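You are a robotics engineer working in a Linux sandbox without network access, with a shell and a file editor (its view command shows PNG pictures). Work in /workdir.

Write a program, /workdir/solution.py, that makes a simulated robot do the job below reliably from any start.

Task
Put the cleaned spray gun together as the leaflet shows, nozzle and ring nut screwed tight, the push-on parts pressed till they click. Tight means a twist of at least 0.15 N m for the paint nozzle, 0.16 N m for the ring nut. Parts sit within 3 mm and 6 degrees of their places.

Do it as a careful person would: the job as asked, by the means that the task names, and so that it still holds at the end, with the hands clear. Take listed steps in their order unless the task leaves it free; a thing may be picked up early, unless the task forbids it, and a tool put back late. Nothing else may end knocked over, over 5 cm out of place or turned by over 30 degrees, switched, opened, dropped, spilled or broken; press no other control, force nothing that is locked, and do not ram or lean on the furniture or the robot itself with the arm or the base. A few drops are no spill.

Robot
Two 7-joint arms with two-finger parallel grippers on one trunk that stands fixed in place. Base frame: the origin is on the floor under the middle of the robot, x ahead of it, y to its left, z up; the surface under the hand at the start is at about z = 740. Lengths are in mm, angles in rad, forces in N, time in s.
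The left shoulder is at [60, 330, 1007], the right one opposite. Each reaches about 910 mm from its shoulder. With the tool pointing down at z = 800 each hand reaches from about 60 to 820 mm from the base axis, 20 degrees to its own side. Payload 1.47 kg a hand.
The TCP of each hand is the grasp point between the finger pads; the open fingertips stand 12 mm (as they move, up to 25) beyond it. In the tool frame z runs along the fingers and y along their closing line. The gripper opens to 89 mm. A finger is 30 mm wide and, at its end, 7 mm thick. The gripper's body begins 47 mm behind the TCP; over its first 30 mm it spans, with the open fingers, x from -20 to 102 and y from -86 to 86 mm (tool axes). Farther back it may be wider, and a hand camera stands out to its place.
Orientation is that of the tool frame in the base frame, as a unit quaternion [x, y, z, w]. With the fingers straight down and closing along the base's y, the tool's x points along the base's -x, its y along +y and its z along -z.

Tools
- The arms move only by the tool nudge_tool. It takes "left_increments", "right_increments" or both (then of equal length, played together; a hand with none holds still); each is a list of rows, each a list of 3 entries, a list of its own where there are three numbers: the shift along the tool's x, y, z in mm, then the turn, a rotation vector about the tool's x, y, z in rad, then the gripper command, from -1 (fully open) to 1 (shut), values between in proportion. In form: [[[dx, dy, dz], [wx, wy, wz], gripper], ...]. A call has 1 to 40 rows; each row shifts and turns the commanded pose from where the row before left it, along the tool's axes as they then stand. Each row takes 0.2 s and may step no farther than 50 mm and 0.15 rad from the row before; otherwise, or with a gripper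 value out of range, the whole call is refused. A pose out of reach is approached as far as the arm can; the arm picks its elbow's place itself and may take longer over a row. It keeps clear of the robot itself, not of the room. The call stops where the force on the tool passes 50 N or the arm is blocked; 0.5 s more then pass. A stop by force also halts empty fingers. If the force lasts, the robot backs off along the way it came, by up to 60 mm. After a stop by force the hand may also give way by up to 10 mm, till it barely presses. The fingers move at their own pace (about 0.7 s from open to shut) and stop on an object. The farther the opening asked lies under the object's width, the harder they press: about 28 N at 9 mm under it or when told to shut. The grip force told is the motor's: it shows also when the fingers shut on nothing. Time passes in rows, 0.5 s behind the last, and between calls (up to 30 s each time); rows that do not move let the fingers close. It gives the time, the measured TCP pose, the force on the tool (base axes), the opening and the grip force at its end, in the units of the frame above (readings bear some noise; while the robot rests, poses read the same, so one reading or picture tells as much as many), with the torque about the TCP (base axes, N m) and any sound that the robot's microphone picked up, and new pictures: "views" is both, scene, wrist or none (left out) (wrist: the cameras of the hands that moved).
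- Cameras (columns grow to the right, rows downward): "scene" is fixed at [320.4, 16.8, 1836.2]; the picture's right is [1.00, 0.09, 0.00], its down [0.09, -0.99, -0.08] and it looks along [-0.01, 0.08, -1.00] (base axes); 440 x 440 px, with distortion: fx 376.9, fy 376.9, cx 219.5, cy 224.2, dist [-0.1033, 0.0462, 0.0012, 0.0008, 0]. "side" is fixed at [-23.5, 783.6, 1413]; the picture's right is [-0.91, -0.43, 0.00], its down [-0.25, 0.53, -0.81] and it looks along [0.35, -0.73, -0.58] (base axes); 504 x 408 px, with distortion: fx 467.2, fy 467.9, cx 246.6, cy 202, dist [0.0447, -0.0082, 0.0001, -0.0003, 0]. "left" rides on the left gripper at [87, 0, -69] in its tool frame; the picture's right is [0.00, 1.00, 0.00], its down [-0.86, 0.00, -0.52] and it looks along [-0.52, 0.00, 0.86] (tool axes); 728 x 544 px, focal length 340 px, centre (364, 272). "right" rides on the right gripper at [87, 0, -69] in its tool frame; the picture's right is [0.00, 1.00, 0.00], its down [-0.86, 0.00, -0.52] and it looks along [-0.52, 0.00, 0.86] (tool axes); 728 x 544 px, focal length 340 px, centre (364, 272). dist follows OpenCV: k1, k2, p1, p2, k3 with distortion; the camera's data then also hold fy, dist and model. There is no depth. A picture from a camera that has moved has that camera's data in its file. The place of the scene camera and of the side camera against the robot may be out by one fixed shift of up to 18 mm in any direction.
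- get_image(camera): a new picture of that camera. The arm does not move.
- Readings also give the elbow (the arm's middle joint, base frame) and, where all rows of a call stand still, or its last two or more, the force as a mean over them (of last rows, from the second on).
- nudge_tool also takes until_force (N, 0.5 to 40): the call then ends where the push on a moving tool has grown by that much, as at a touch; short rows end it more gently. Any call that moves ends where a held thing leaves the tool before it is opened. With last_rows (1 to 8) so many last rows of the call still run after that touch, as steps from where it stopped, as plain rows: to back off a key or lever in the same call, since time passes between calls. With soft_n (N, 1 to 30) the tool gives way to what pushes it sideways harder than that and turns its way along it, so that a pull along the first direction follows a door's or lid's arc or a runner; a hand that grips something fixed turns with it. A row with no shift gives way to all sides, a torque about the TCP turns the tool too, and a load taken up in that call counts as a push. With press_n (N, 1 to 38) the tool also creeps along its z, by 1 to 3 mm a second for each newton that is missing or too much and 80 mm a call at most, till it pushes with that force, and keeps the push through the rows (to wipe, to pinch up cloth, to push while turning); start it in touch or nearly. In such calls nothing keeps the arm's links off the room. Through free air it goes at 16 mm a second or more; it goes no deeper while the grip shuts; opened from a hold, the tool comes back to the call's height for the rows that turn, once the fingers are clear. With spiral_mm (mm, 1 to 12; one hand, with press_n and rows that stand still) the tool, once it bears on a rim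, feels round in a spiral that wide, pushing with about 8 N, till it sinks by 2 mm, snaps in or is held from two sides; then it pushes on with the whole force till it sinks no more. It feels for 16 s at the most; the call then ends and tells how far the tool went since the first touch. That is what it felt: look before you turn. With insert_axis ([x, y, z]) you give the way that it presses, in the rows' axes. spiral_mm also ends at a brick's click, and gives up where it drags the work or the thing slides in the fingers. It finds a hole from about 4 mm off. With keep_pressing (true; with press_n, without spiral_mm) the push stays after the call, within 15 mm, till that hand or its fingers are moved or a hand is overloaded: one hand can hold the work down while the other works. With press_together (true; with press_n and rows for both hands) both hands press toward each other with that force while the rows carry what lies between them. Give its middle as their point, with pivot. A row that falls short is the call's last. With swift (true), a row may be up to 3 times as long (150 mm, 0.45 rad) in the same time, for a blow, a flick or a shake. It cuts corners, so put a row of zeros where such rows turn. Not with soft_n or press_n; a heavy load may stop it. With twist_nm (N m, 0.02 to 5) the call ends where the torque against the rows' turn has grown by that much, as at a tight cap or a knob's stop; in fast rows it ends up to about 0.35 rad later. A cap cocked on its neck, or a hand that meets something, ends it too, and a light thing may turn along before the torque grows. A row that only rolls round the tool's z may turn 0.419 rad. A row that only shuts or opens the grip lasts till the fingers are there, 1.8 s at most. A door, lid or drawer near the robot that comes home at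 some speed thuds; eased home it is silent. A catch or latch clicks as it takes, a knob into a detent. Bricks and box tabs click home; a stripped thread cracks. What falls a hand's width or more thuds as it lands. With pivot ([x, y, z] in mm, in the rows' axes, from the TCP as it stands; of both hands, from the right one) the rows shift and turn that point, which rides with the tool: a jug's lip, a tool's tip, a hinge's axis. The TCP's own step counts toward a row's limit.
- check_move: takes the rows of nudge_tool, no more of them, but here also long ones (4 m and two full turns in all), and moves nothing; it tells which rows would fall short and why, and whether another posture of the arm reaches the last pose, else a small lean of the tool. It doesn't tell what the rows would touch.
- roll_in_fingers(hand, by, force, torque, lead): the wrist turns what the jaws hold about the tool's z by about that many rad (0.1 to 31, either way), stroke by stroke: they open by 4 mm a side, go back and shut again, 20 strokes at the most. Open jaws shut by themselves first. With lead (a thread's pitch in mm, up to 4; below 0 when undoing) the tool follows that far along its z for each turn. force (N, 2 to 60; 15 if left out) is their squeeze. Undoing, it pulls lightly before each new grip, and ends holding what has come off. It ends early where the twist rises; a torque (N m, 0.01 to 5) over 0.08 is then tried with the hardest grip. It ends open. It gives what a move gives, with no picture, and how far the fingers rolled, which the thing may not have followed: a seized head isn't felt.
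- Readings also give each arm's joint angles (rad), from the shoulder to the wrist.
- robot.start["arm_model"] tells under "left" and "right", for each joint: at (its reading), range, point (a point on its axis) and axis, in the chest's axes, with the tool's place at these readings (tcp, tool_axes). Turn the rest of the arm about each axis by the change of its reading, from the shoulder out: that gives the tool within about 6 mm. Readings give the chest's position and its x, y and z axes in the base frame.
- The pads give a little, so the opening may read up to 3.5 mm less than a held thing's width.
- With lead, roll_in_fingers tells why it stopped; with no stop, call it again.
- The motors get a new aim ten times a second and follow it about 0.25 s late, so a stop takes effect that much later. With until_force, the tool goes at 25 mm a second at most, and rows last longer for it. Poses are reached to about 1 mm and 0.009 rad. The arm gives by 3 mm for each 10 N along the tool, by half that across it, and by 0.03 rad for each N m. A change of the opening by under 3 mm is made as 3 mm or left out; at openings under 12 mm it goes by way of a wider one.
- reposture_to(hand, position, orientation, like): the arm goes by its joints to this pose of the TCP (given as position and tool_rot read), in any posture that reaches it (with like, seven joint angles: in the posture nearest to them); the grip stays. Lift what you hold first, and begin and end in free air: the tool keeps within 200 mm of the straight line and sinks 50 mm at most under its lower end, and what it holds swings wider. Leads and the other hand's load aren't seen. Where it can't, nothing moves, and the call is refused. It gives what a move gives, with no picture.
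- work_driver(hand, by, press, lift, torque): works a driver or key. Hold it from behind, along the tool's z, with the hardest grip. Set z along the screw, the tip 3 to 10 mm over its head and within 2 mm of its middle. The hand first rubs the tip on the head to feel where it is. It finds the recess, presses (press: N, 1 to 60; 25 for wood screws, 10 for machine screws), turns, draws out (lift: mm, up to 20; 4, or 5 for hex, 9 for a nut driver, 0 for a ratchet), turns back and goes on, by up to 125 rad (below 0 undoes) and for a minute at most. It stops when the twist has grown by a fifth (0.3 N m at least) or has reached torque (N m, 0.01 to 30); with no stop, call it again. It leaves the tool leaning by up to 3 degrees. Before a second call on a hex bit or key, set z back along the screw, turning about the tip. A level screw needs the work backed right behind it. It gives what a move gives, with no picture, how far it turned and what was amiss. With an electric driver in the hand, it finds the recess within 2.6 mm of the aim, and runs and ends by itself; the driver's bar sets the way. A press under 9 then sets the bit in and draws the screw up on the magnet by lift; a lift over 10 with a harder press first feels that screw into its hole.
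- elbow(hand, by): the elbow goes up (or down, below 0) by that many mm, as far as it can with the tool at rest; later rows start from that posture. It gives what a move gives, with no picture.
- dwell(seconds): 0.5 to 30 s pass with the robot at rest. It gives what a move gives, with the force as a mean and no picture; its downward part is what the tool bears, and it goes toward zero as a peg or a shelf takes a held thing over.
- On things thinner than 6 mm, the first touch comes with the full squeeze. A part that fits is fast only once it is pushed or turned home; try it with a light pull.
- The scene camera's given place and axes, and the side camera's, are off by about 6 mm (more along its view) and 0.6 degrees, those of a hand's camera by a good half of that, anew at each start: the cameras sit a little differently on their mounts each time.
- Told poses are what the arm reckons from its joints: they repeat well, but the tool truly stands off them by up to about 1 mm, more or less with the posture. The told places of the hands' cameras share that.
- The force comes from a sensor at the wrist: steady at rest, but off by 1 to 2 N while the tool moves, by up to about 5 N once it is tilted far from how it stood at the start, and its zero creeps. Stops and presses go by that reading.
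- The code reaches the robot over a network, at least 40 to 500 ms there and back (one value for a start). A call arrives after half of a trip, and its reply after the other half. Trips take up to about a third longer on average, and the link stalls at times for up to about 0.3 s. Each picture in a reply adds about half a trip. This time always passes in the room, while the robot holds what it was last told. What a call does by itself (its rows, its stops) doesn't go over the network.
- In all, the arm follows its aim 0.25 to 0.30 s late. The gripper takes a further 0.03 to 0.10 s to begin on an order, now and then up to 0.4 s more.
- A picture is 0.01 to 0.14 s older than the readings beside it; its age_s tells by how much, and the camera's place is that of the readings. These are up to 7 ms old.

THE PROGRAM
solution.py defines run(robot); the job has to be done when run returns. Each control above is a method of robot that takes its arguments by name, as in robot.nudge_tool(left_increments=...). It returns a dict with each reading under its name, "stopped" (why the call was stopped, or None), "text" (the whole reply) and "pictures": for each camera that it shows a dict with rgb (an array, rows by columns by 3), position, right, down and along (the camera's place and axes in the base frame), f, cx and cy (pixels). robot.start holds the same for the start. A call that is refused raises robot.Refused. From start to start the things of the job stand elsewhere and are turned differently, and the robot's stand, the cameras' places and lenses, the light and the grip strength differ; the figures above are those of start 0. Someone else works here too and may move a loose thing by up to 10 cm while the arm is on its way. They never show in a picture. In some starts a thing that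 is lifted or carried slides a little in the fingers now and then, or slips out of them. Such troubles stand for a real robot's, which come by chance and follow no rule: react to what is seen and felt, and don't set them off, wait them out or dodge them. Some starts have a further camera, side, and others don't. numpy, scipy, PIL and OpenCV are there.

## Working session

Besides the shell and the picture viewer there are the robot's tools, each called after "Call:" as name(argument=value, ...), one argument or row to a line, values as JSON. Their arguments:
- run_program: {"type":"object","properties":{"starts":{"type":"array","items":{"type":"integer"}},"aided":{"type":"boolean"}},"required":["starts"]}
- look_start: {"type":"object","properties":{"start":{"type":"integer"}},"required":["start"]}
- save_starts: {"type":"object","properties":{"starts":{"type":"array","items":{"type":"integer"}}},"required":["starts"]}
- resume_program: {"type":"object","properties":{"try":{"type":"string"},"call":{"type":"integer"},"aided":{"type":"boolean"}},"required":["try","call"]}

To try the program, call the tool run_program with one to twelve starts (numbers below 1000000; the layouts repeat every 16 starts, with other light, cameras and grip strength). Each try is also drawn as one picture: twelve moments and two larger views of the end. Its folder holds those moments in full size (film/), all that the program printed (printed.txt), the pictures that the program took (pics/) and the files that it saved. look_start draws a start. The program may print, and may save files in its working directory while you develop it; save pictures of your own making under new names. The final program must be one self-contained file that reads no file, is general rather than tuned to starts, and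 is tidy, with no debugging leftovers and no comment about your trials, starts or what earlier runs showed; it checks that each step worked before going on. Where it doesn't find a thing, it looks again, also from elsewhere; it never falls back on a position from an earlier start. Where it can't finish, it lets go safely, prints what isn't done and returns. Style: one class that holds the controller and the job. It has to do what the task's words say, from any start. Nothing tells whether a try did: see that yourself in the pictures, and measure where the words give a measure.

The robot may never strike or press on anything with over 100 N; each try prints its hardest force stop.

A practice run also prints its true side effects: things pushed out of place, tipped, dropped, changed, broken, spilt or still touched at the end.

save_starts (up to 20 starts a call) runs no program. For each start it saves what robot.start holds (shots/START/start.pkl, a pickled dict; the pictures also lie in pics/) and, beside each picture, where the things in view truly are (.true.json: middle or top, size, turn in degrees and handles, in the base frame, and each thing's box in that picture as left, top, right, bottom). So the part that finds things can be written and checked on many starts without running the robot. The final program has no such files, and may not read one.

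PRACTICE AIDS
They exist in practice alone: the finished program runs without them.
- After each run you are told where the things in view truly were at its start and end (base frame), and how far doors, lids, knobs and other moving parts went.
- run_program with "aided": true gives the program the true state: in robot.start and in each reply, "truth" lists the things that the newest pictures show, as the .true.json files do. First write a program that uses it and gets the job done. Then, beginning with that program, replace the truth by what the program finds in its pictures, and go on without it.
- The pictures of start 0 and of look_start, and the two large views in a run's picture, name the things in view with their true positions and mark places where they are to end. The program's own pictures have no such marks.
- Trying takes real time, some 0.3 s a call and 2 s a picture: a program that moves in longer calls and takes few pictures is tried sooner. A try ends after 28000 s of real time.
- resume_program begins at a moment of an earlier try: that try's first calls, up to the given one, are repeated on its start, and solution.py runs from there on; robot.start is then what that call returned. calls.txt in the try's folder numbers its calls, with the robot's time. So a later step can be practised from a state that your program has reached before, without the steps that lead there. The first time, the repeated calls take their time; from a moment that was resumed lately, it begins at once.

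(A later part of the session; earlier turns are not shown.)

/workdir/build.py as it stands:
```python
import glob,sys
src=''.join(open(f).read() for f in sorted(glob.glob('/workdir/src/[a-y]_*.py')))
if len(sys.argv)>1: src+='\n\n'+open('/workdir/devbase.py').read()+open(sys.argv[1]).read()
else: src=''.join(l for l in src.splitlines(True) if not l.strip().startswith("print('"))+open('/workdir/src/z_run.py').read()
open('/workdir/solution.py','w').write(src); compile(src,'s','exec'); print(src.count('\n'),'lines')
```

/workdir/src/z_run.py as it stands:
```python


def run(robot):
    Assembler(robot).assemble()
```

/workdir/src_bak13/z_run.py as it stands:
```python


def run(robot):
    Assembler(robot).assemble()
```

Call:
run_program(
  starts=[136,137,138,139,140,141,142,143,144,145,146,147],
)

```text
start 136: the program ran to its end; ended at 1275 s after 690 calls; force stops 0; side effects: none; picture: runs/087_start136/film.png
truly, at the start (base frame, mm): valve spring middle [419.0, -8.0, 758.0], turned 63.0 degrees; valve stem middle [355.0, -138.0, 766.0], turned 42.0 degrees; nozzle seal middle [325.0, 240.0, 757.0], turned -90.0 degrees; air baffle middle [587.0, -146.0, 746.0], turned -77.0 degrees; air cap middle [545.0, 60.0, 764.0], turned -161.0 degrees; air filter middle [484.0, 138.0, 767.0], turned 109.0 degrees; paint nozzle middle [412.0, -196.0, 751.0], turned -7.0 degrees; ring nut middle [343.0, 300.0, 758.0], turned -93.0 degrees; filter cover middle [302.0, -52.0, 750.0], turned 131.0 degrees; fan knob middle [442.0, 83.0, 754.0], turned -131.0 degrees; cup gasket middle [523.0, -317.0, 775.0], turned -180.0 degrees; suction tube middle [414.0, -310.0, 763.0], turned 0.0 degrees; tube strainer middle [331.0, -314.0, 764.0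], turned 180.0 degrees
truly, at the end (base frame, mm): valve spring middle [475.0, -40.0, 863.0], turned 65.0 degrees; valve stem middle [476.0, -40.0, 882.0], turned 27.0 degrees; nozzle seal middle [474.0, -40.0, 867.0], turned -128.0 degrees; air baffle middle [475.0, -40.0, 871.0], turned -60.0 degrees; air cap middle [475.0, -40.0, 898.0], turned 92.0 degrees; air filter middle [475.0, 20.0, 811.0], turned 96.0 degrees; paint nozzle middle [475.0, -40.0, 890.0], turned -92.0 degrees; ring nut middle [475.0, -40.0, 872.0], turned -121.0 degrees; filter cover middle [475.0, 20.0, 827.0], turned 146.0 degrees; fan knob middle [419.0, -40.0, 819.0], turned -131.0 degrees; cup gasket middle [475.0, -114.0, 840.0], turned -180.0 degrees; suction tube middle [475.0, -162.0, 840.0], turned 0.0 degrees; tube strainer middle [475.0, -214.0, 840.0], turned 178.0 degrees; bubble level middle [330.0, 460.0, 759.0], turned -90.0 degrees; paint sieve middle [410.0, 460.0, 762.0], turned -90.0 degrees; flow cup middle [510.0, 460.0, 781.0], turned -90.0 degrees
The spray gun is put together.

start 137: the program ran to its end; ended at 1168 s after 618 calls; force stops 1, the hardest at 50 N; side effects: none; picture: runs/087_start137/film.png
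truly, at the start (base frame, mm): valve spring middle [417.0, 201.0, 764.0], turned -35.0 degrees; valve stem middle [346.0, 454.0, 766.0], turned -158.0 degrees; nozzle seal middle [325.0, 340.0, 757.0], turned -90.0 degrees; air baffle middle [542.0, 62.0, 746.0], turned 50.0 degrees; air cap middle [637.0, 383.0, 761.0], turned 12.0 degrees; air filter middle [520.0, 240.0, 767.0], turned -146.0 degrees; paint nozzle middle [376.0, 11.0, 754.0], turned 36.0 degrees; ring nut middle [300.0, 154.0, 758.0], turned 66.0 degrees; filter cover middle [541.0, 372.0, 756.0], turned 30.0 degrees; fan knob middle [396.0, 111.0, 748.0], turned 83.0 degrees; cup gasket middle [523.0, -217.0, 775.0], turned -180.0 degrees; suction tube middle [414.0, -210.0, 763.0], turned 0.0 degrees; tube strainer middle [331.0, -214.0, 764.0], turned 180.0 degrees
truly, at the end (base frame, mm): valve spring middle [475.0, 60.0, 863.0], turned -53.0 degrees; valve stem middle [474.0, 60.0, 882.0], turned 166.0 degrees; nozzle seal middle [476.0, 60.0, 867.0], turned -115.0 degrees; air baffle middle [476.0, 60.0, 871.0], turned 18.0 degrees; air cap middle [475.0, 60.0, 898.0], turned -88.0 degrees; air filter middle [475.0, 120.0, 811.0], turned -169.0 degrees; paint nozzle middle [475.0, 60.0, 890.0], turned -52.0 degrees; ring nut middle [475.0, 60.0, 872.0], turned 93.0 degrees; filter cover middle [475.0, 120.0, 827.0], turned -31.0 degrees; fan knob middle [419.0, 60.0, 819.0], turned -22.0 degrees; cup gasket middle [475.0, -14.0, 840.0], turned 0.0 degrees; suction tube middle [475.0, -62.0, 840.0], turned 0.0 degrees; tube strainer middle [475.0, -114.0, 840.0], turned 178.0 degrees; bubble level middle [330.0, 560.0, 759.0], turned -90.0 degrees; paint sieve middle [410.0, 560.0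, 762.0], turned -90.0 degrees; flow cup middle [510.0, 560.0, 781.0], turned -90.0 degrees
The spray gun is put together.

start 138: the program ran to its end; ended at 1192 s after 667 calls; force stops 0; side effects: none; picture: runs/087_start138/film.png
truly, at the start (base frame, mm): valve spring middle [298.0, -62.0, 758.0], turned 77.0 degrees; valve stem middle [426.0, 537.0, 766.0], turned 46.0 degrees; nozzle seal middle [275.0, 390.0, 757.0], turned -90.0 degrees; air baffle middle [222.0, 110.0, 746.0], turned -76.0 degrees; air cap middle [317.0, 494.0, 761.0], turned -125.0 degrees; air filter middle [307.0, 342.0, 767.0], turned 2.0 degrees; paint nozzle middle [350.0, 292.0, 760.0], turned 102.0 degrees; ring nut middle [292.0, 31.0, 754.0], turned 86.0 degrees; filter cover middle [475.0, 288.0, 756.0], turned 96.0 degrees; fan knob middle [493.0, 435.0, 753.0], turned 99.0 degrees; cup gasket middle [473.0, -167.0, 775.0], turned 180.0 degrees; suction tube middle [364.0, -160.0, 763.0], turned 0.0 degrees; tube strainer middle [281.0, -164.0, 764.0], turned 180.0 degrees; leaflet middle [671.0, 86.0, 873.0], turned -90.0 degrees
truly, at the end (base frame, mm): valve spring middle [425.0, 110.0, 863.0], turned 129.0 degrees; valve stem middle [425.0, 109.0, 882.0], turned 31.0 degrees; nozzle seal middle [425.0, 110.0, 867.0], turned -143.0 degrees; air baffle middle [425.0, 110.0, 871.0], turned -45.0 degrees; air cap middle [425.0, 110.0, 898.0], turned -90.0 degrees; air filter middle [426.0, 170.0, 811.0], turned -57.0 degrees; paint nozzle middle [425.0, 110.0, 890.0], turned -35.0 degrees; ring nut middle [425.0, 110.0, 872.0], turned 107.0 degrees; filter cover middle [425.0, 170.0, 827.0], turned 37.0 degrees; fan knob middle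 [369.0, 110.0, 819.0], turned 9.0 degrees; cup gasket middle [425.0, 35.0, 840.0], turned 180.0 degrees; suction tube middle [425.0, -12.0, 840.0], turned 1.0 degrees; tube strainer middle [425.0, -64.0, 840.0], turned 179.0 degrees; flow cup middle [460.0, 610.0, 781.0], turned -90.0 degrees; paint sieve middle [360.0, 610.0, 762.0], turned -90.0 degrees; bubble level middle [280.0, 610.0, 759.0], turned -90.0 degrees
The spray gun is put together.

start 139: the program ran to its end; ended at 1286 s after 593 calls; force stops 0; side effects: none; picture: runs/087_start139/film.png
truly, at the start (base frame, mm): valve spring middle [358.0, -43.0, 758.0], turned -110.0 degrees; valve stem middle [319.0, 127.0, 766.0], turned 50.0 degrees; nozzle seal middle [325.0, 390.0, 757.0], turned -90.0 degrees; air baffle middle [314.0, 490.0, 746.0], turned -53.0 degrees; air cap middle [391.0, 68.0, 761.0], turned 166.0 degrees; air filter middle [281.0, 148.0, 761.0], turned -4.0 degrees; paint nozzle middle [289.0, -16.0, 754.0], turned 30.0 degrees; ring nut middle [590.0, 93.0, 754.0], turned -82.0 degrees; filter cover middle [322.0, 76.0, 750.0], turned -165.0 degrees; fan knob middle [690.0, 357.0, 748.0], turned 43.0 degrees; cup gasket middle [523.0, -167.0, 775.0], turned 180.0 degrees; suction tube middle [414.0, -160.0, 763.0], turned 0.0 degrees; tube strainer middle [331.0, -164.0, 764.0], turned 180.0 degrees; leaflet middle [758.0, 34.0, 873.0], turned -83.0 degrees; bubble level middle [330.0, 610.0, 759.0], turned -90.0 degrees; paint sieve middle [410.0, 610.0, 762.0], turned -90.0 degrees
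truly, at the end (base frame, mm): valve spring middle [475.0, 110.0, 863.0], turned -101.0 degrees; valve stem middle [476.0, 109.0, 882.0], turned 50.0 degrees; nozzle seal middle [476.0, 111.0, 867.0], turned -124.0 degrees; air baffle middle [476.0, 110.0, 871.0], turned -113.0 degrees; air cap middle [476.0, 110.0, 898.0], turned -90.0 degrees; air filter middle [475.0, 170.0, 811.0], turned -6.0 degrees; paint nozzle middle [475.0, 110.0, 890.0], turned 131.0 degrees; ring nut middle [475.0, 110.0, 872.0], turned -74.0 degrees; filter cover middle [475.0, 170.0, 827.0], turned 178.0 degrees; fan knob middle [419.0, 110.0, 819.0], turned 43.0 degrees; cup gasket middle [475.0, 35.0, 840.0], turned 180.0 degrees; suction tube middle [475.0, -12.0, 840.0], turned 0.0 degrees; tube strainer middle [475.0, -64.0, 840.0], turned 179.0 degrees; bubble level middle [330.0, 610.0, 759.0], turned -90.0 degrees; paint sieve middle [410.0, 610.0, 762.0], turned -90.0 degrees; flow cup middle [510.0, 610.0, 781.0], turned -90.0 degrees
The spray gun is put together.

start 140: the program ran to its end; ended at 1171 s after 663 calls; force stops 0; side effects: none; picture: runs/087_start140/film.png
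truly, at the start (base frame, mm): valve spring middle [412.0, -32.0, 758.0], turned 69.0 degrees; valve stem middle [435.0, 62.0, 766.0], turned -165.0 degrees; nozzle seal middle [375.0, 290.0, 757.0], turned -90.0 degrees; air baffle middle [361.0, 43.0, 746.0], turned -71.0 degrees; air cap middle [325.0, 202.0, 764.0], turned -145.0 degrees; air filter middle [598.0, 267.0, 767.0], turned 152.0 degrees; paint nozzle middle [504.0, 226.0, 760.0], turned 10.0 degrees; ring nut middle [439.0, 391.0, 754.0], turned -2.0 degrees; filter cover middle [593.0, 51.0, 750.0], turned -95.0 degrees; fan knob middle [540.0, 335.0, 753.0], turned 152.0 degrees; cup gasket middle [573.0, -267.0, 775.0], turned -180.0 degrees; suction tube middle [464.0, -260.0, 763.0], turned 0.0 degrees; tube strainer middle [381.0, -264.0, 764.0], turned 180.0 degrees; leaflet middle [789.0, 33.0, 873.0], turned -84.0 degrees
truly, at the end (base frame, mm): valve spring middle [525.0, 10.0, 863.0], turned 51.0 degrees; valve stem middle [526.0, 10.0, 882.0], turned -151.0 degrees; nozzle seal middle [525.0, 10.0, 867.0], turned -119.0 degrees; air baffle middle [526.0, 10.0, 871.0], turned -55.0 degrees; air cap middle [526.0, 10.0, 898.0], turned -89.0 degrees; air filter middle [525.0, 71.0, 811.0], turned 104.0 degrees; paint nozzle middle [525.0, 10.0, 890.0], turned 117.0 degrees; ring nut middle [525.0, 10.0, 872.0], turned -39.0 degrees; filter cover middle [525.0, 70.0, 827.0], turned 160.0 degrees; fan knob middle [469.0, 10.0, 819.0], turned -16.0 degrees; cup gasket middle [525.0, -64.0, 840.0], turned -180.0 degrees; suction tube middle [525.0, -112.0, 840.0], turned 0.0 degrees; tube strainer middle [525.0, -164.0, 840.0], turned 179.0 degrees; bubble level middle [380.0, 510.0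, 759.0], turned -90.0 degrees; paint sieve middle [460.0, 510.0, 762.0], turned -90.0 degrees; flow cup middle [560.0, 510.0, 781.0], turned -90.0 degrees
The spray gun is put together.

start 141: the program ran to its end; ended at 1676 s after 1298 calls; force stops 0; side effects: none; picture: runs/087_start141/film.png
truly, at the start (base frame, mm): valve spring middle [394.0, 66.0, 758.0], turned -105.0 degrees; valve stem middle [462.0, 69.0, 766.0], turned 151.0 degrees; nozzle seal middle [375.0, 290.0, 757.0], turned -90.0 degrees; air baffle middle [573.0, 206.0, 752.0], turned -97.0 degrees; air cap middle [590.0, 320.0, 767.0], turned 75.0 degrees; air filter middle [356.0, 62.0, 761.0], turned 177.0 degrees; paint nozzle middle [602.0, 29.0, 754.0], turned 14.0 degrees; ring nut middle [364.0, 409.0, 754.0], turned -154.0 degrees; filter cover middle [549.0, 407.0, 750.0], turned 77.0 degrees; fan knob middle [772.0, 231.0, 748.0], turned -132.0 degrees; cup gasket middle [573.0, -267.0, 775.0], turned -180.0 degrees; suction tube middle [464.0, -260.0, 763.0], turned 0.0 degrees; tube strainer middle [381.0, -264.0, 764.0], turned 180.0 degrees; bubble level middle [380.0, 510.0, 759.0], turned -90.0 degrees; paint sieve middle [460.0, 510.0, 762.0], turned -90.0 degrees; flow cup middle [560.0, 510.0, 781.0], turned -90.0 degrees
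truly, at the end (base frame, mm): valve spring middle [525.0, 10.0, 863.0], turned -94.0 degrees; valve stem middle [525.0, 9.0, 882.0], turned 136.0 degrees; nozzle seal middle [525.0, 10.0, 867.0], turned -132.0 degrees; air baffle middle [525.0, 10.0, 871.0], turned -101.0 degrees; air cap middle [525.0, 10.0, 898.0], turned 93.0 degrees; air filter middle [524.0, 70.0, 811.0], turned 149.0 degrees; paint nozzle middle [525.0, 10.0, 890.0], turned 84.0 degrees; ring nut middle [525.0, 10.0, 872.0], turned 171.0 degrees; filter cover middle [525.0, 70.0, 827.0], turned -58.0 degrees; fan knob middle [469.0, 10.0, 819.0], turned -117.0 degrees; cup gasket middle [525.0, -64.0, 840.0], turned -180.0 degrees; suction tube middle [525.0, -112.0, 840.0], turned 0.0 degrees; tube strainer middle [525.0, -164.0, 840.0], turned 179.0 degrees; bubble level middle [380.0, 510.0, 759.0], turned -90.0 degrees; paint sieve middle [460.0, 510.0, 762.0], turned -90.0 degrees; flow cup middle [560.0, 510.0, 781.0], turned -90.0 degrees
The spray gun is put together.

start 142: the program ran to its end; ended at 1160 s after 622 calls; force stops 0; side effects: none; picture: runs/087_start142/film.png
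truly, at the start (base frame, mm): valve spring middle [282.0, 26.0, 758.0], turned -120.0 degrees; valve stem middle [430.0, 430.0, 766.0], turned -132.0 degrees; nozzle seal middle [325.0, 340.0, 757.0], turned -90.0 degrees; air baffle middle [325.0, 172.0, 751.0], turned -90.0 degrees; air cap middle [474.0, 252.0, 767.0], turned 39.0 degrees; air filter middle [409.0, 110.0, 761.0], turned 37.0 degrees; paint nozzle middle [556.0, -24.0, 754.0], turned -107.0 degrees; ring nut middle [390.0, -71.0, 754.0], turned -81.0 degrees; filter cover middle [511.0, 407.0, 750.0], turned 107.0 degrees; fan knob middle [699.0, 367.0, 748.0], turned -89.0 degrees; cup gasket middle [523.0, -217.0, 775.0], turned -180.0 degrees; suction tube middle [414.0, -210.0, 763.0], turned 0.0 degrees; tube strainer middle [331.0, -214.0, 764.0], turned 180.0 degrees
truly, at the end (base frame, mm): valve spring middle [476.0, 61.0, 863.0], turned -106.0 degrees; valve stem middle [475.0, 60.0, 883.0], turned -96.0 degrees; nozzle seal middle [475.0, 61.0, 867.0], turned -135.0 degrees; air baffle middle [475.0, 61.0, 871.0], turned -29.0 degrees; air cap middle [475.0, 60.0, 898.0], turned 91.0 degrees; air filter middle [474.0, 120.0, 811.0], turned -57.0 degrees; paint nozzle middle [475.0, 60.0, 890.0], turned 114.0 degrees; ring nut middle [475.0, 60.0, 872.0], turned -101.0 degrees; filter cover middle [475.0, 120.0, 827.0], turned 38.0 degrees; fan knob middle [419.0, 60.0, 819.0], turned -119.0 degrees; cup gasket middle [475.0, -14.0, 840.0], turned -180.0 degrees; suction tube middle [475.0, -62.0, 840.0], turned 0.0 degrees; tube strainer middle [475.0, -114.0, 840.0], turned 178.0 degrees; bubble level middle [330.0, 560.0, 759.0], turned -90.0 degrees; paint sieve middle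 [410.0, 560.0, 762.0], turned -90.0 degrees; flow cup middle [510.0, 560.0, 781.0], turned -90.0 degrees
The spray gun is put together.

start 143: the program ran to its end; ended at 1060 s after 591 calls; force stops 0; side effects: none; picture: runs/087_start143/film.png
truly, at the start (base frame, mm): valve spring middle [639.0, 154.0, 758.0], turned 144.0 degrees; valve stem middle [443.0, 259.0, 772.0], turned -7.0 degrees; nozzle seal middle [375.0, 390.0, 757.0], turned -90.0 degrees; air baffle middle [607.0, 290.0, 752.0], turned -87.0 degrees; air cap middle [340.0, 133.0, 761.0], turned 147.0 degrees; air filter middle [418.0, 312.0, 767.0], turned 172.0 degrees; paint nozzle middle [537.0, 366.0, 760.0], turned 129.0 degrees; ring nut middle [430.0, 24.0, 754.0], turned 120.0 degrees; filter cover middle [476.0, 497.0, 750.0], turned 6.0 degrees; fan knob middle [605.0, -42.0, 748.0], turned -40.0 degrees; cup gasket middle [573.0, -167.0, 775.0], turned 180.0 degrees; suction tube middle [464.0, -160.0, 763.0], turned 0.0 degrees; tube strainer middle [381.0, -164.0, 764.0], turned 180.0 degrees
truly, at the end (base frame, mm): valve spring middle [525.0, 110.0, 863.0], turned 128.0 degrees; valve stem middle [526.0, 110.0, 882.0], turned 53.0 degrees; nozzle seal middle [525.0, 110.0, 867.0], turned -138.0 degrees; air baffle middle [525.0, 110.0, 871.0], turned -133.0 degrees; air cap middle [526.0, 110.0, 898.0], turned 90.0 degrees; air filter middle [525.0, 169.0, 811.0], turned 124.0 degrees; paint nozzle middle [525.0, 110.0, 890.0], turned 131.0 degrees; ring nut middle [525.0, 110.0, 872.0], turned -125.0 degrees; filter cover middle [525.0, 170.0, 827.0], turned -69.0 degrees; fan knob middle [469.0, 110.0, 819.0], turned -40.0 degrees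; cup gasket middle [525.0, 35.0, 840.0], turned 0.0 degrees; suction tube middle [525.0, -12.0, 840.0], turned 0.0 degrees; tube strainer middle [525.0, -64.0, 840.0], turned 179.0 degrees; bubble level middle [380.0, 610.0, 759.0], turned -90.0 degrees; paint sieve middle [460.0, 610.0, 762.0], turned -90.0 degrees; flow cup middle [560.0, 610.0, 781.0], turned -90.0 degrees
The spray gun is put together.

start 144: the program ran to its end; ended at 1207 s after 666 calls; force stops 0; side effects: none; picture: runs/087_start144/film.png
truly, at the start (base frame, mm): valve spring middle [444.0, 301.0, 764.0], turned 54.0 degrees; valve stem middle [375.0, 466.0, 766.0], turned -78.0 degrees; nozzle seal middle [275.0, 340.0, 757.0], turned -90.0 degrees; air baffle middle [651.0, 241.0, 746.0], turned 82.0 degrees; air cap middle [312.0, 114.0, 761.0], turned 6.0 degrees; air filter middle [223.0, 258.0, 761.0], turned 179.0 degrees; paint nozzle middle [212.0, 66.0, 754.0], turned -100.0 degrees; ring nut middle [474.0, 201.0, 760.0], turned -40.0 degrees; filter cover middle [351.0, 188.0, 756.0], turned 57.0 degrees; fan knob middle [498.0, 116.0, 748.0], turned 22.0 degrees; cup gasket middle [473.0, -217.0, 775.0], turned 180.0 degrees; suction tube middle [364.0, -210.0, 763.0], turned 0.0 degrees; tube strainer middle [281.0, -214.0, 764.0], turned 180.0 degrees; flow cup middle [460.0, 560.0, 781.0], turned -90.0 degrees; paint sieve middle [360.0, 560.0, 762.0], turned -90.0 degrees; leaflet middle [711.0, -35.0, 873.0], turned -83.0 degrees
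truly, at the end (base frame, mm): valve spring middle [425.0, 60.0, 863.0], turned 47.0 degrees; valve stem middle [425.0, 60.0, 882.0], turned -122.0 degrees; nozzle seal middle [425.0, 60.0, 867.0], turned -108.0 degrees; air baffle middle [425.0, 60.0, 871.0], turned -51.0 degrees; air cap middle [425.0, 60.0, 898.0], turned 91.0 degrees; air filter middle [425.0, 120.0, 811.0], turned 134.0 degrees; paint nozzle middle [425.0, 60.0, 890.0], turned -154.0 degrees; ring nut middle [425.0, 60.0, 872.0], turned -60.0 degrees; filter cover middle [425.0, 120.0, 827.0], turned 12.0 degrees; fan knob middle [369.0, 60.0, 819.0], turned -7.0 degrees; cup gasket middle [425.0, -15.0, 840.0], turned 180.0 degrees; suction tube middle [425.0, -62.0, 840.0], turned 0.0 degrees; tube strainer middle [425.0, -114.0, 840.0], turned 178.0 degrees; flow cup middle [460.0, 560.0, 781.0], turned -90.0 degrees; paint sieve middle [360.0, 560.0, 762.0], turned -90.0 degrees; bubble level middle [280.0, 560.0, 759.0], turned -90.0 degrees
The spray gun is put together.

start 145: the program ran to its end; ended at 1145 s after 654 calls; force stops 0; side effects: none; picture: runs/087_start145/film.png
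truly, at the start (base frame, mm): valve spring middle [595.0, 234.0, 764.0], turned -30.0 degrees; valve stem middle [660.0, 14.0, 766.0], turned 148.0 degrees; nozzle seal middle [375.0, 290.0, 757.0], turned -90.0 degrees; air baffle middle [445.0, -49.0, 746.0], turned 46.0 degrees; air cap middle [361.0, 407.0, 761.0], turned -173.0 degrees; air filter middle [548.0, 212.0, 767.0], turned 101.0 degrees; paint nozzle middle [567.0, -153.0, 751.0], turned 104.0 degrees; ring nut middle [411.0, -143.0, 754.0], turned -165.0 degrees; filter cover middle [427.0, 59.0, 750.0], turned 19.0 degrees; fan knob middle [310.0, 213.0, 748.0], turned 143.0 degrees; cup gasket middle [573.0, -267.0, 775.0], turned -180.0 degrees; suction tube middle [464.0, -260.0, 763.0], turned 0.0 degrees; tube strainer middle [381.0, -264.0, 764.0], turned 180.0 degrees
truly, at the end (base frame, mm): valve spring middle [525.0, 10.0, 863.0], turned -55.0 degrees; valve stem middle [525.0, 10.0, 882.0], turned 148.0 degrees; nozzle seal middle [525.0, 10.0, 867.0], turned -142.0 degrees; air baffle middle [524.0, 11.0, 871.0], turned -180.0 degrees; air cap middle [526.0, 10.0, 898.0], turned 89.0 degrees; air filter middle [526.0, 70.0, 811.0], turned 73.0 degrees; paint nozzle middle [525.0, 10.0, 890.0], turned -175.0 degrees; ring nut middle [525.0, 10.0, 872.0], turned -125.0 degrees; filter cover middle [525.0, 70.0, 827.0], turned 19.0 degrees; fan knob middle [469.0, 10.0, 819.0], turned 143.0 degrees; cup gasket middle [525.0, -64.0, 840.0], turned -180.0 degrees; suction tube middle [525.0, -112.0, 840.0], turned 1.0 degrees; tube strainer middle [525.0, -164.0, 840.0], turned 179.0 degrees; bubble level middle [380.0, 510.0, 759.0], turned -90.0 degrees; paint sieve middle [460.0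, 510.0, 762.0], turned -90.0 degrees; flow cup middle [560.0, 510.0, 781.0], turned -90.0 degrees
The spray gun is put together.

start 146: the program ran to its end; ended at 1153 s after 611 calls; force stops 0; side effects: none; picture: runs/087_start146/film.png
truly, at the start (base frame, mm): valve spring middle [291.0, 503.0, 758.0], turned 127.0 degrees; valve stem middle [368.0, 521.0, 766.0], turned -156.0 degrees; nozzle seal middle [275.0, 440.0, 757.0], turned -90.0 degrees; air baffle middle [433.0, 331.0, 752.0], turned 30.0 degrees; air cap middle [228.0, 292.0, 765.0], turned -99.0 degrees; air filter middle [483.0, 227.0, 761.0], turned -6.0 degrees; paint nozzle middle [557.0, 232.0, 754.0], turned 166.0 degrees; ring nut middle [515.0, 141.0, 754.0], turned 62.0 degrees; filter cover middle [259.0, 116.0, 750.0], turned 126.0 degrees; fan knob middle [512.0, 25.0, 748.0], turned 36.0 degrees; cup gasket middle [473.0, -117.0, 775.0], turned -180.0 degrees; suction tube middle [364.0, -110.0, 763.0], turned 0.0 degrees; tube strainer middle [281.0, -114.0, 764.0], turned 180.0 degrees
truly, at the end (base frame, mm): valve spring middle [425.0, 160.0, 863.0], turned 72.0 degrees; valve stem middle [425.0, 160.0, 882.0], turned 106.0 degrees; nozzle seal middle [425.0, 160.0, 867.0], turned -139.0 degrees; air baffle middle [426.0, 160.0, 871.0], turned 0.0 degrees; air cap middle [425.0, 160.0, 898.0], turned -90.0 degrees; air filter middle [424.0, 220.0, 811.0], turned -65.0 degrees; paint nozzle middle [425.0, 160.0, 890.0], turned -6.0 degrees; ring nut middle [425.0, 160.0, 872.0], turned 60.0 degrees; filter cover middle [425.0, 220.0, 827.0], turned 111.0 degrees; fan knob middle [369.0, 160.0, 819.0], turned 36.0 degrees; cup gasket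 middle [425.0, 86.0, 840.0], turned -180.0 degrees; suction tube middle [425.0, 38.0, 840.0], turned 0.0 degrees; tube strainer middle [425.0, -14.0, 840.0], turned 178.0 degrees; paint sieve middle [360.0, 660.0, 762.0], turned -90.0 degrees; bubble level middle [280.0, 660.0, 759.0], turned -90.0 degrees
The spray gun is put together.

start 147: the program ran to its end; ended at 1170 s after 608 calls; force stops 0; side effects: none; picture: runs/087_start147/film.png
truly, at the start (base frame, mm): valve spring middle [473.0, 211.0, 764.0], turned 81.0 degrees; valve stem middle [476.0, 99.0, 772.0], turned 140.0 degrees; nozzle seal middle [325.0, 240.0, 757.0], turned -90.0 degrees; air baffle middle [362.0, 13.0, 746.0], turned -118.0 degrees; air cap middle [646.0, 278.0, 761.0], turned 146.0 degrees; air filter middle [561.0, 201.0, 767.0], turned 96.0 degrees; paint nozzle middle [514.0, 323.0, 754.0], turned 43.0 degrees; ring nut middle [420.0, 153.0, 760.0], turned -85.0 degrees; filter cover middle [331.0, 357.0, 750.0], turned 12.0 degrees; fan knob middle [534.0, -13.0, 748.0], turned 62.0 degrees; cup gasket middle [523.0, -317.0, 775.0], turned -180.0 degrees; suction tube middle [414.0, -310.0, 763.0], turned 0.0 degrees; tube strainer middle [331.0, -314.0, 764.0], turned 180.0 degrees; flow cup middle [510.0, 460.0, 781.0], turned -90.0 degrees; paint sieve middle [410.0, 460.0, 762.0], turned -90.0 degrees; bubble level middle [330.0, 460.0, 759.0], turned -90.0 degrees
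truly, at the end (base frame, mm): valve spring middle [475.0, -40.0, 863.0], turned 65.0 degrees; valve stem middle [475.0, -41.0, 882.0], turned 155.0 degrees; nozzle seal middle [475.0, -39.0, 867.0], turned -113.0 degrees; air baffle middle [476.0, -39.0, 871.0], turned -178.0 degrees; air cap middle [476.0, -40.0, 898.0], turned 90.0 degrees; air filter middle [476.0, 20.0, 811.0], turned 66.0 degrees; paint nozzle middle [475.0, -40.0, 890.0], turned 27.0 degrees; ring nut middle [475.0, -40.0, 872.0], turned -95.0 degrees; filter cover middle [475.0, 20.0, 827.0], turned -48.0 degrees; fan knob middle [419.0, -40.0, 819.0], turned -163.0 degrees; cup gasket middle [475.0, -114.0, 840.0], turned 180.0 degrees; suction tube middle [475.0, -162.0, 840.0], turned 0.0 degrees; tube strainer middle [475.0, -214.0, 840.0], turned 179.0 degrees; bubble level middle [330.0, 460.0, 759.0], turned -90.0 degrees; paint sieve middle [410.0, 460.0, 762.0], turned -90.0 degrees; flow cup middle [510.0, 460.0, 781.0], turned -90.0 degrees
The spray gun is put together.
```

View /workdir/runs/087_start141/film.png

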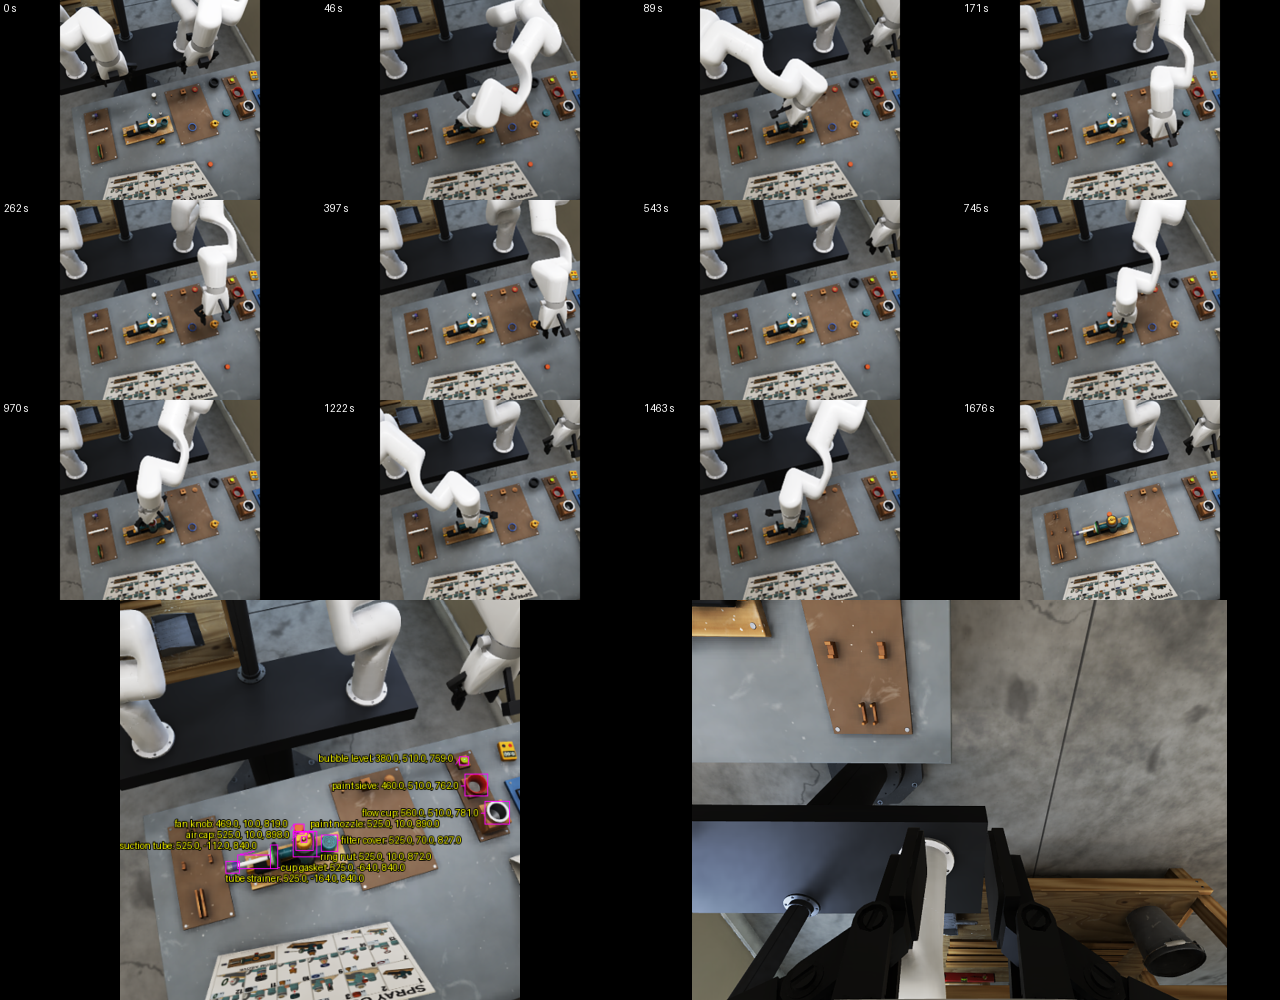

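```bash
cd /workdir; ls runs/087_start141 runs/087_start141/film; head -3 runs/087_start141/calls.txt; ls runs/087_start141/pics | wc -l; cat runs/087_start141/pics/$(ls runs/087_start141/pics | grep json | sed -n 100p); echo; cat runs/087_start141/printed.txt; for s in $(seq 136 147); do echo -n "$s: "; awk '{print $4}' runs/087_start$s/calls.txt | sort | uniq -c | tr '\n' ' ' | tr -s ' '; echo; done; cat tmp/seq.py
```

```text
runs/087_start141:
calls.txt
film
film.png
pics
printed.txt
solution.py

runs/087_start141/film:
00_0s.png
01_46s.png
02_89s.png
03_171s.png
04_262s.png
05_397s.png
06_543s.png
07_745s.png
08_970s.png
09_1222s.png
10_1463s.png
11_1676s.png
1 0.9 s nudge_tool
2 4.5 s reposture_to
3 5.5 s nudge_tool
478
{"position": [364.8, 407.1, 1061.6], "right": [0.0016, -1.0, -0.0041], "down": [-0.9713, -0.0026, 0.2379], "along": [-0.2379, 0.0036, -0.9713], "f": 340.5, "cx": 364.0, "cy": 272.0, "age_s": 0.026}
The spray gun is put together.
136:  41 check_move 213 get_image 415 nudge_tool 17 reposture_to 4 roll_in_fingers 
137:  36 check_move 192 get_image 378 nudge_tool 8 reposture_to 4 roll_in_fingers 
138:  38 check_move 208 get_image 409 nudge_tool 8 reposture_to 4 roll_in_fingers 
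139:  34 check_move 184 get_image 365 nudge_tool 6 reposture_to 4 roll_in_fingers 
140:  39 check_move 213 get_image 399 nudge_tool 8 reposture_to 4 roll_in_fingers 
141:  585 check_move 235 get_image 454 nudge_tool 20 reposture_to 4 roll_in_fingers 
142:  46 check_move 189 get_image 373 nudge_tool 10 reposture_to 4 roll_in_fingers 
143:  34 check_move 184 get_image 363 nudge_tool 6 reposture_to 4 roll_in_fingers 
144:  41 check_move 216 get_image 392 nudge_tool 13 reposture_to 4 roll_in_fingers 
145:  38 check_move 200 get_image 402 nudge_tool 9 reposture_to 4 roll_in_fingers 
146:  35 check_move 191 get_image 372 nudge_tool 9 reposture_to 4 roll_in_fingers 
147:  35 check_move 188 get_image 369 nudge_tool 12 reposture_to 4 roll_in_fingers 
import sys,glob,json,cv2,numpy as np
d,a,b=sys.argv[1],int(sys.argv[2]),int(sys.argv[3])
step=int(sys.argv[4]) if len(sys.argv)>4 else 1
fs=sorted(glob.glob(f'/workdir/runs/{d}/pics/*.png'),key=lambda f:int(f.split('/')[-1].split('_')[0]))
fs=[f for f in fs if a<=int(f.split('/')[-1].split('_')[0])<=b][::step]
ims=[]
for f in fs[:20]:
    j=json.load(open(f[:-4]+'.json')); im=cv2.resize(cv2.imread(f),(400,300),interpolation=cv2.INTER_AREA)
    cv2.putText(im,f.split('/')[-1][:-4]+' '+str([round(x) for x in j['position']]),(4,16),0,0.5,(0,255,255),2); ims.append(im)
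while len(ims)%4: ims.append(0*ims[0])
cv2.imwrite('/workdir/tmp/o.png',np.vstack([np.hstack(ims[i:i+4]) for i in range(0,len(ims),4)]))
```

```bash
cd /workdir && awk '{k=$4} k!=last{if(last=="check_move"&&n>8) print first, n, t; n=0; first=$1; t=$2} {n++; last=k}' runs/087_start141/calls.txt; python3 tmp/seq.py 087_start141 30 90 3
```

```text
137 87 323.7
232 87 363.8
328 87 405.8
424 87 447.7
520 87 489.7
616 87 531.9
712 25 575.0
```

View /workdir/tmp/o.png

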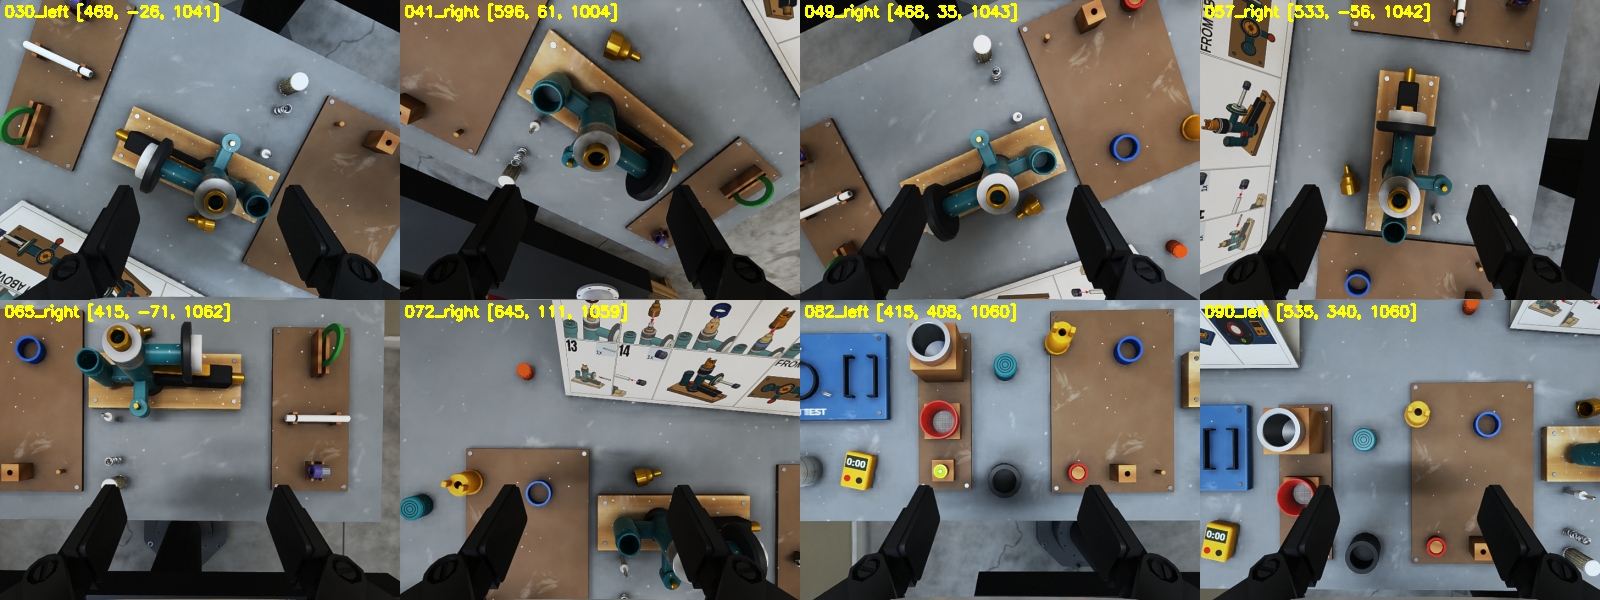

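```bash
cd /workdir && python3 build.py tmp/full.py
```

```text
2345 lines
```

Call:
run_program(
  starts=[141,137],
  aided=true,
)

```text
start 141: the program ran to its end; ended at 1506 s after 747 calls; force stops 0; side effects: none; picture: runs/088_start141/film.png
truly, at the start (base frame, mm): valve spring middle [394.0, 66.0, 758.0], turned -105.0 degrees; valve stem middle [462.0, 69.0, 766.0], turned 151.0 degrees; nozzle seal middle [375.0, 290.0, 757.0], turned -90.0 degrees; air baffle middle [573.0, 206.0, 752.0], turned -97.0 degrees; air cap middle [590.0, 320.0, 767.0], turned 75.0 degrees; air filter middle [356.0, 62.0, 761.0], turned 177.0 degrees; paint nozzle middle [602.0, 29.0, 754.0], turned 14.0 degrees; ring nut middle [364.0, 409.0, 754.0], turned -154.0 degrees; filter cover middle [549.0, 407.0, 750.0], turned 77.0 degrees; fan knob middle [772.0, 231.0, 748.0], turned -132.0 degrees; cup gasket middle [573.0, -267.0, 775.0], turned -180.0 degrees; suction tube middle [464.0, -260.0, 763.0], turned 0.0 degrees; tube strainer middle [381.0, -264.0, 764.0], turned 180.0 degrees; bubble level middle [380.0, 510.0, 759.0], turned -90.0 degrees; paint sieve middle [460.0, 510.0, 762.0], turned -90.0 degrees; flow cup middle [560.0, 510.0, 781.0], turned -90.0 degrees
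truly, at the end (base frame, mm): valve spring middle [525.0, 10.0, 863.0], turned -93.0 degrees; valve stem middle [524.0, 10.0, 882.0], turned -179.0 degrees; nozzle seal middle [525.0, 11.0, 867.0], turned -109.0 degrees; air baffle middle [526.0, 11.0, 871.0], turned -112.0 degrees; air cap middle [525.0, 11.0, 898.0], turned 90.0 degrees; air filter middle [525.0, 70.0, 811.0], turned 167.0 degrees; paint nozzle middle [525.0, 10.0, 890.0], turned -67.0 degrees; ring nut middle [525.0, 10.0, 872.0], turned 166.0 degrees; filter cover middle [525.0, 70.0, 827.0], turned -58.0 degrees; fan knob middle [469.0, 10.0, 819.0], turned -117.0 degrees; cup gasket middle [525.0, -64.0, 840.0], turned -180.0 degrees; suction tube middle [525.0, -112.0, 840.0], turned 0.0 degrees; tube strainer middle [525.0, -164.0, 840.0], turned 179.0 degrees; bubble level middle [380.0, 510.0, 759.0], turned -90.0 degrees; paint sieve middle [460.0, 510.0, 762.0], turned -90.0 degrees; flow cup middle [560.0, 510.0, 781.0], turned -90.0 degrees
paint nozzle it can't be lifted | paint nozzle the hand was stopped on its way | The spray gun is put together. | END t=1506 real=789

start 137: the program ran to its end; ended at 1179 s after 623 calls; force stops 0; side effects: none; picture: runs/088_start137/film.png
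truly, at the start (base frame, mm): valve spring middle [417.0, 201.0, 764.0], turned -35.0 degrees; valve stem middle [346.0, 454.0, 766.0], turned -158.0 degrees; nozzle seal middle [325.0, 340.0, 757.0], turned -90.0 degrees; air baffle middle [542.0, 62.0, 746.0], turned 50.0 degrees; air cap middle [637.0, 383.0, 761.0], turned 12.0 degrees; air filter middle [520.0, 240.0, 767.0], turned -146.0 degrees; paint nozzle middle [376.0, 11.0, 754.0], turned 36.0 degrees; ring nut middle [300.0, 154.0, 758.0], turned 66.0 degrees; filter cover middle [541.0, 372.0, 756.0], turned 30.0 degrees; fan knob middle [396.0, 111.0, 748.0], turned 83.0 degrees; cup gasket middle [523.0, -217.0, 775.0], turned -180.0 degrees; suction tube middle [414.0, -210.0, 763.0], turned 0.0 degrees; tube strainer middle [331.0, -214.0, 764.0], turned 180.0 degrees
truly, at the end (base frame, mm): valve spring middle [475.0, 60.0, 863.0], turned -53.0 degrees; valve stem middle [475.0, 60.0, 883.0], turned 141.0 degrees; nozzle seal middle [475.0, 60.0, 867.0], turned -126.0 degrees; air baffle middle [474.0, 60.0, 871.0], turned 17.0 degrees; air cap middle [475.0, 60.0, 898.0], turned -90.0 degrees; air filter middle [475.0, 120.0, 811.0], turned -175.0 degrees; paint nozzle middle [475.0, 60.0, 890.0], turned 61.0 degrees; ring nut middle [475.0, 60.0, 872.0], turned 91.0 degrees; filter cover middle [475.0, 120.0, 827.0], turned -30.0 degrees; fan knob middle [419.0, 60.0, 819.0], turned -23.0 degrees; cup gasket middle [475.0, -14.0, 840.0], turned -180.0 degrees; suction tube middle [475.0, -62.0, 840.0], turned 0.0 degrees; tube strainer middle [475.0, -114.0, 840.0], turned 178.0 degrees; bubble level middle [330.0, 560.0, 759.0], turned -90.0 degrees; paint sieve middle [410.0, 560.0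, 762.0], turned -90.0 degrees; flow cup middle [510.0, 560.0, 781.0], turned -90.0 degrees
The spray gun is put together. | END t=1179 real=628
```

```bash
cd /workdir && cp tmp/final_087.py solution.py && python3 build.py tmp/check_final_dev.py >/dev/null 2>&1; ls; wc -l solution.py; cmp solution.py tmp/final_087.py && echo same; ls src; diff -r src src_bak13 && echo src_same
```

```text
__pycache__
base.py
build.py
callof
cfg
chk
dev0.py
devbase.py
f
g
lg
lib.py
pics
rs
runs
s
shots
solution.py
src
src_bak1
src_bak10
src_bak11
src_bak12
src_bak13
src_bak2
src_bak3
src_bak4
src_bak5
src_bak6
src_bak7
src_bak8
src_bak9
start0
tmp
2247 solution.py
same
a_geometry.py
b_models.py
c_vision.py
d_grasps.py
e_controller.py
f_bench.py
g_finding.py
h_planning.py
i_handling.py
j_job.py
z_run.py
src_same
```

```bash
cd /workdir && ./s 088 141 "paint nozzle" 80 | cut -c1-220
```

```text
 left direct False lean 15 az -76
134 CMP err [ 2.21 -1.86 0.76] tilt est 91.4 true 90.0
140 c 0.69 [-136.33 -64.15 14.44] [-0.02 -1. -0.08]
140 c 0.94 [-135.88 -64.42 11.81] [ 0.02 -0.95 -0.32]
140 right direct True lean 33 az -89
143 CMP err [ 1.55 -1.71 0.6 ] tilt est 109.6 true 109.0
144 SETBACK paint nozzle it can't be lifted
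148 c 0.92 [-144.18 -72.18 11.99] [ 0.2 -0.93 -0.31]
148 left direct True lean 33 az -78
151 CMP err [ 1.54 -1.18 0.63] tilt est 109.9 true 109.0
153 SETBACK paint nozzle the hand was stopped on its way
157 c 0.83 [-208.05 -22.81 11.68] [-0.8 0.51 -0.32]
157 left direct True lean 33 az -32
160 CMP err [ 1.3 -0.29 0.86] tilt est 109.1 true 109.0
165 inserted to 4.4 of 5.8 [-3.4 4.7 8.5]
```

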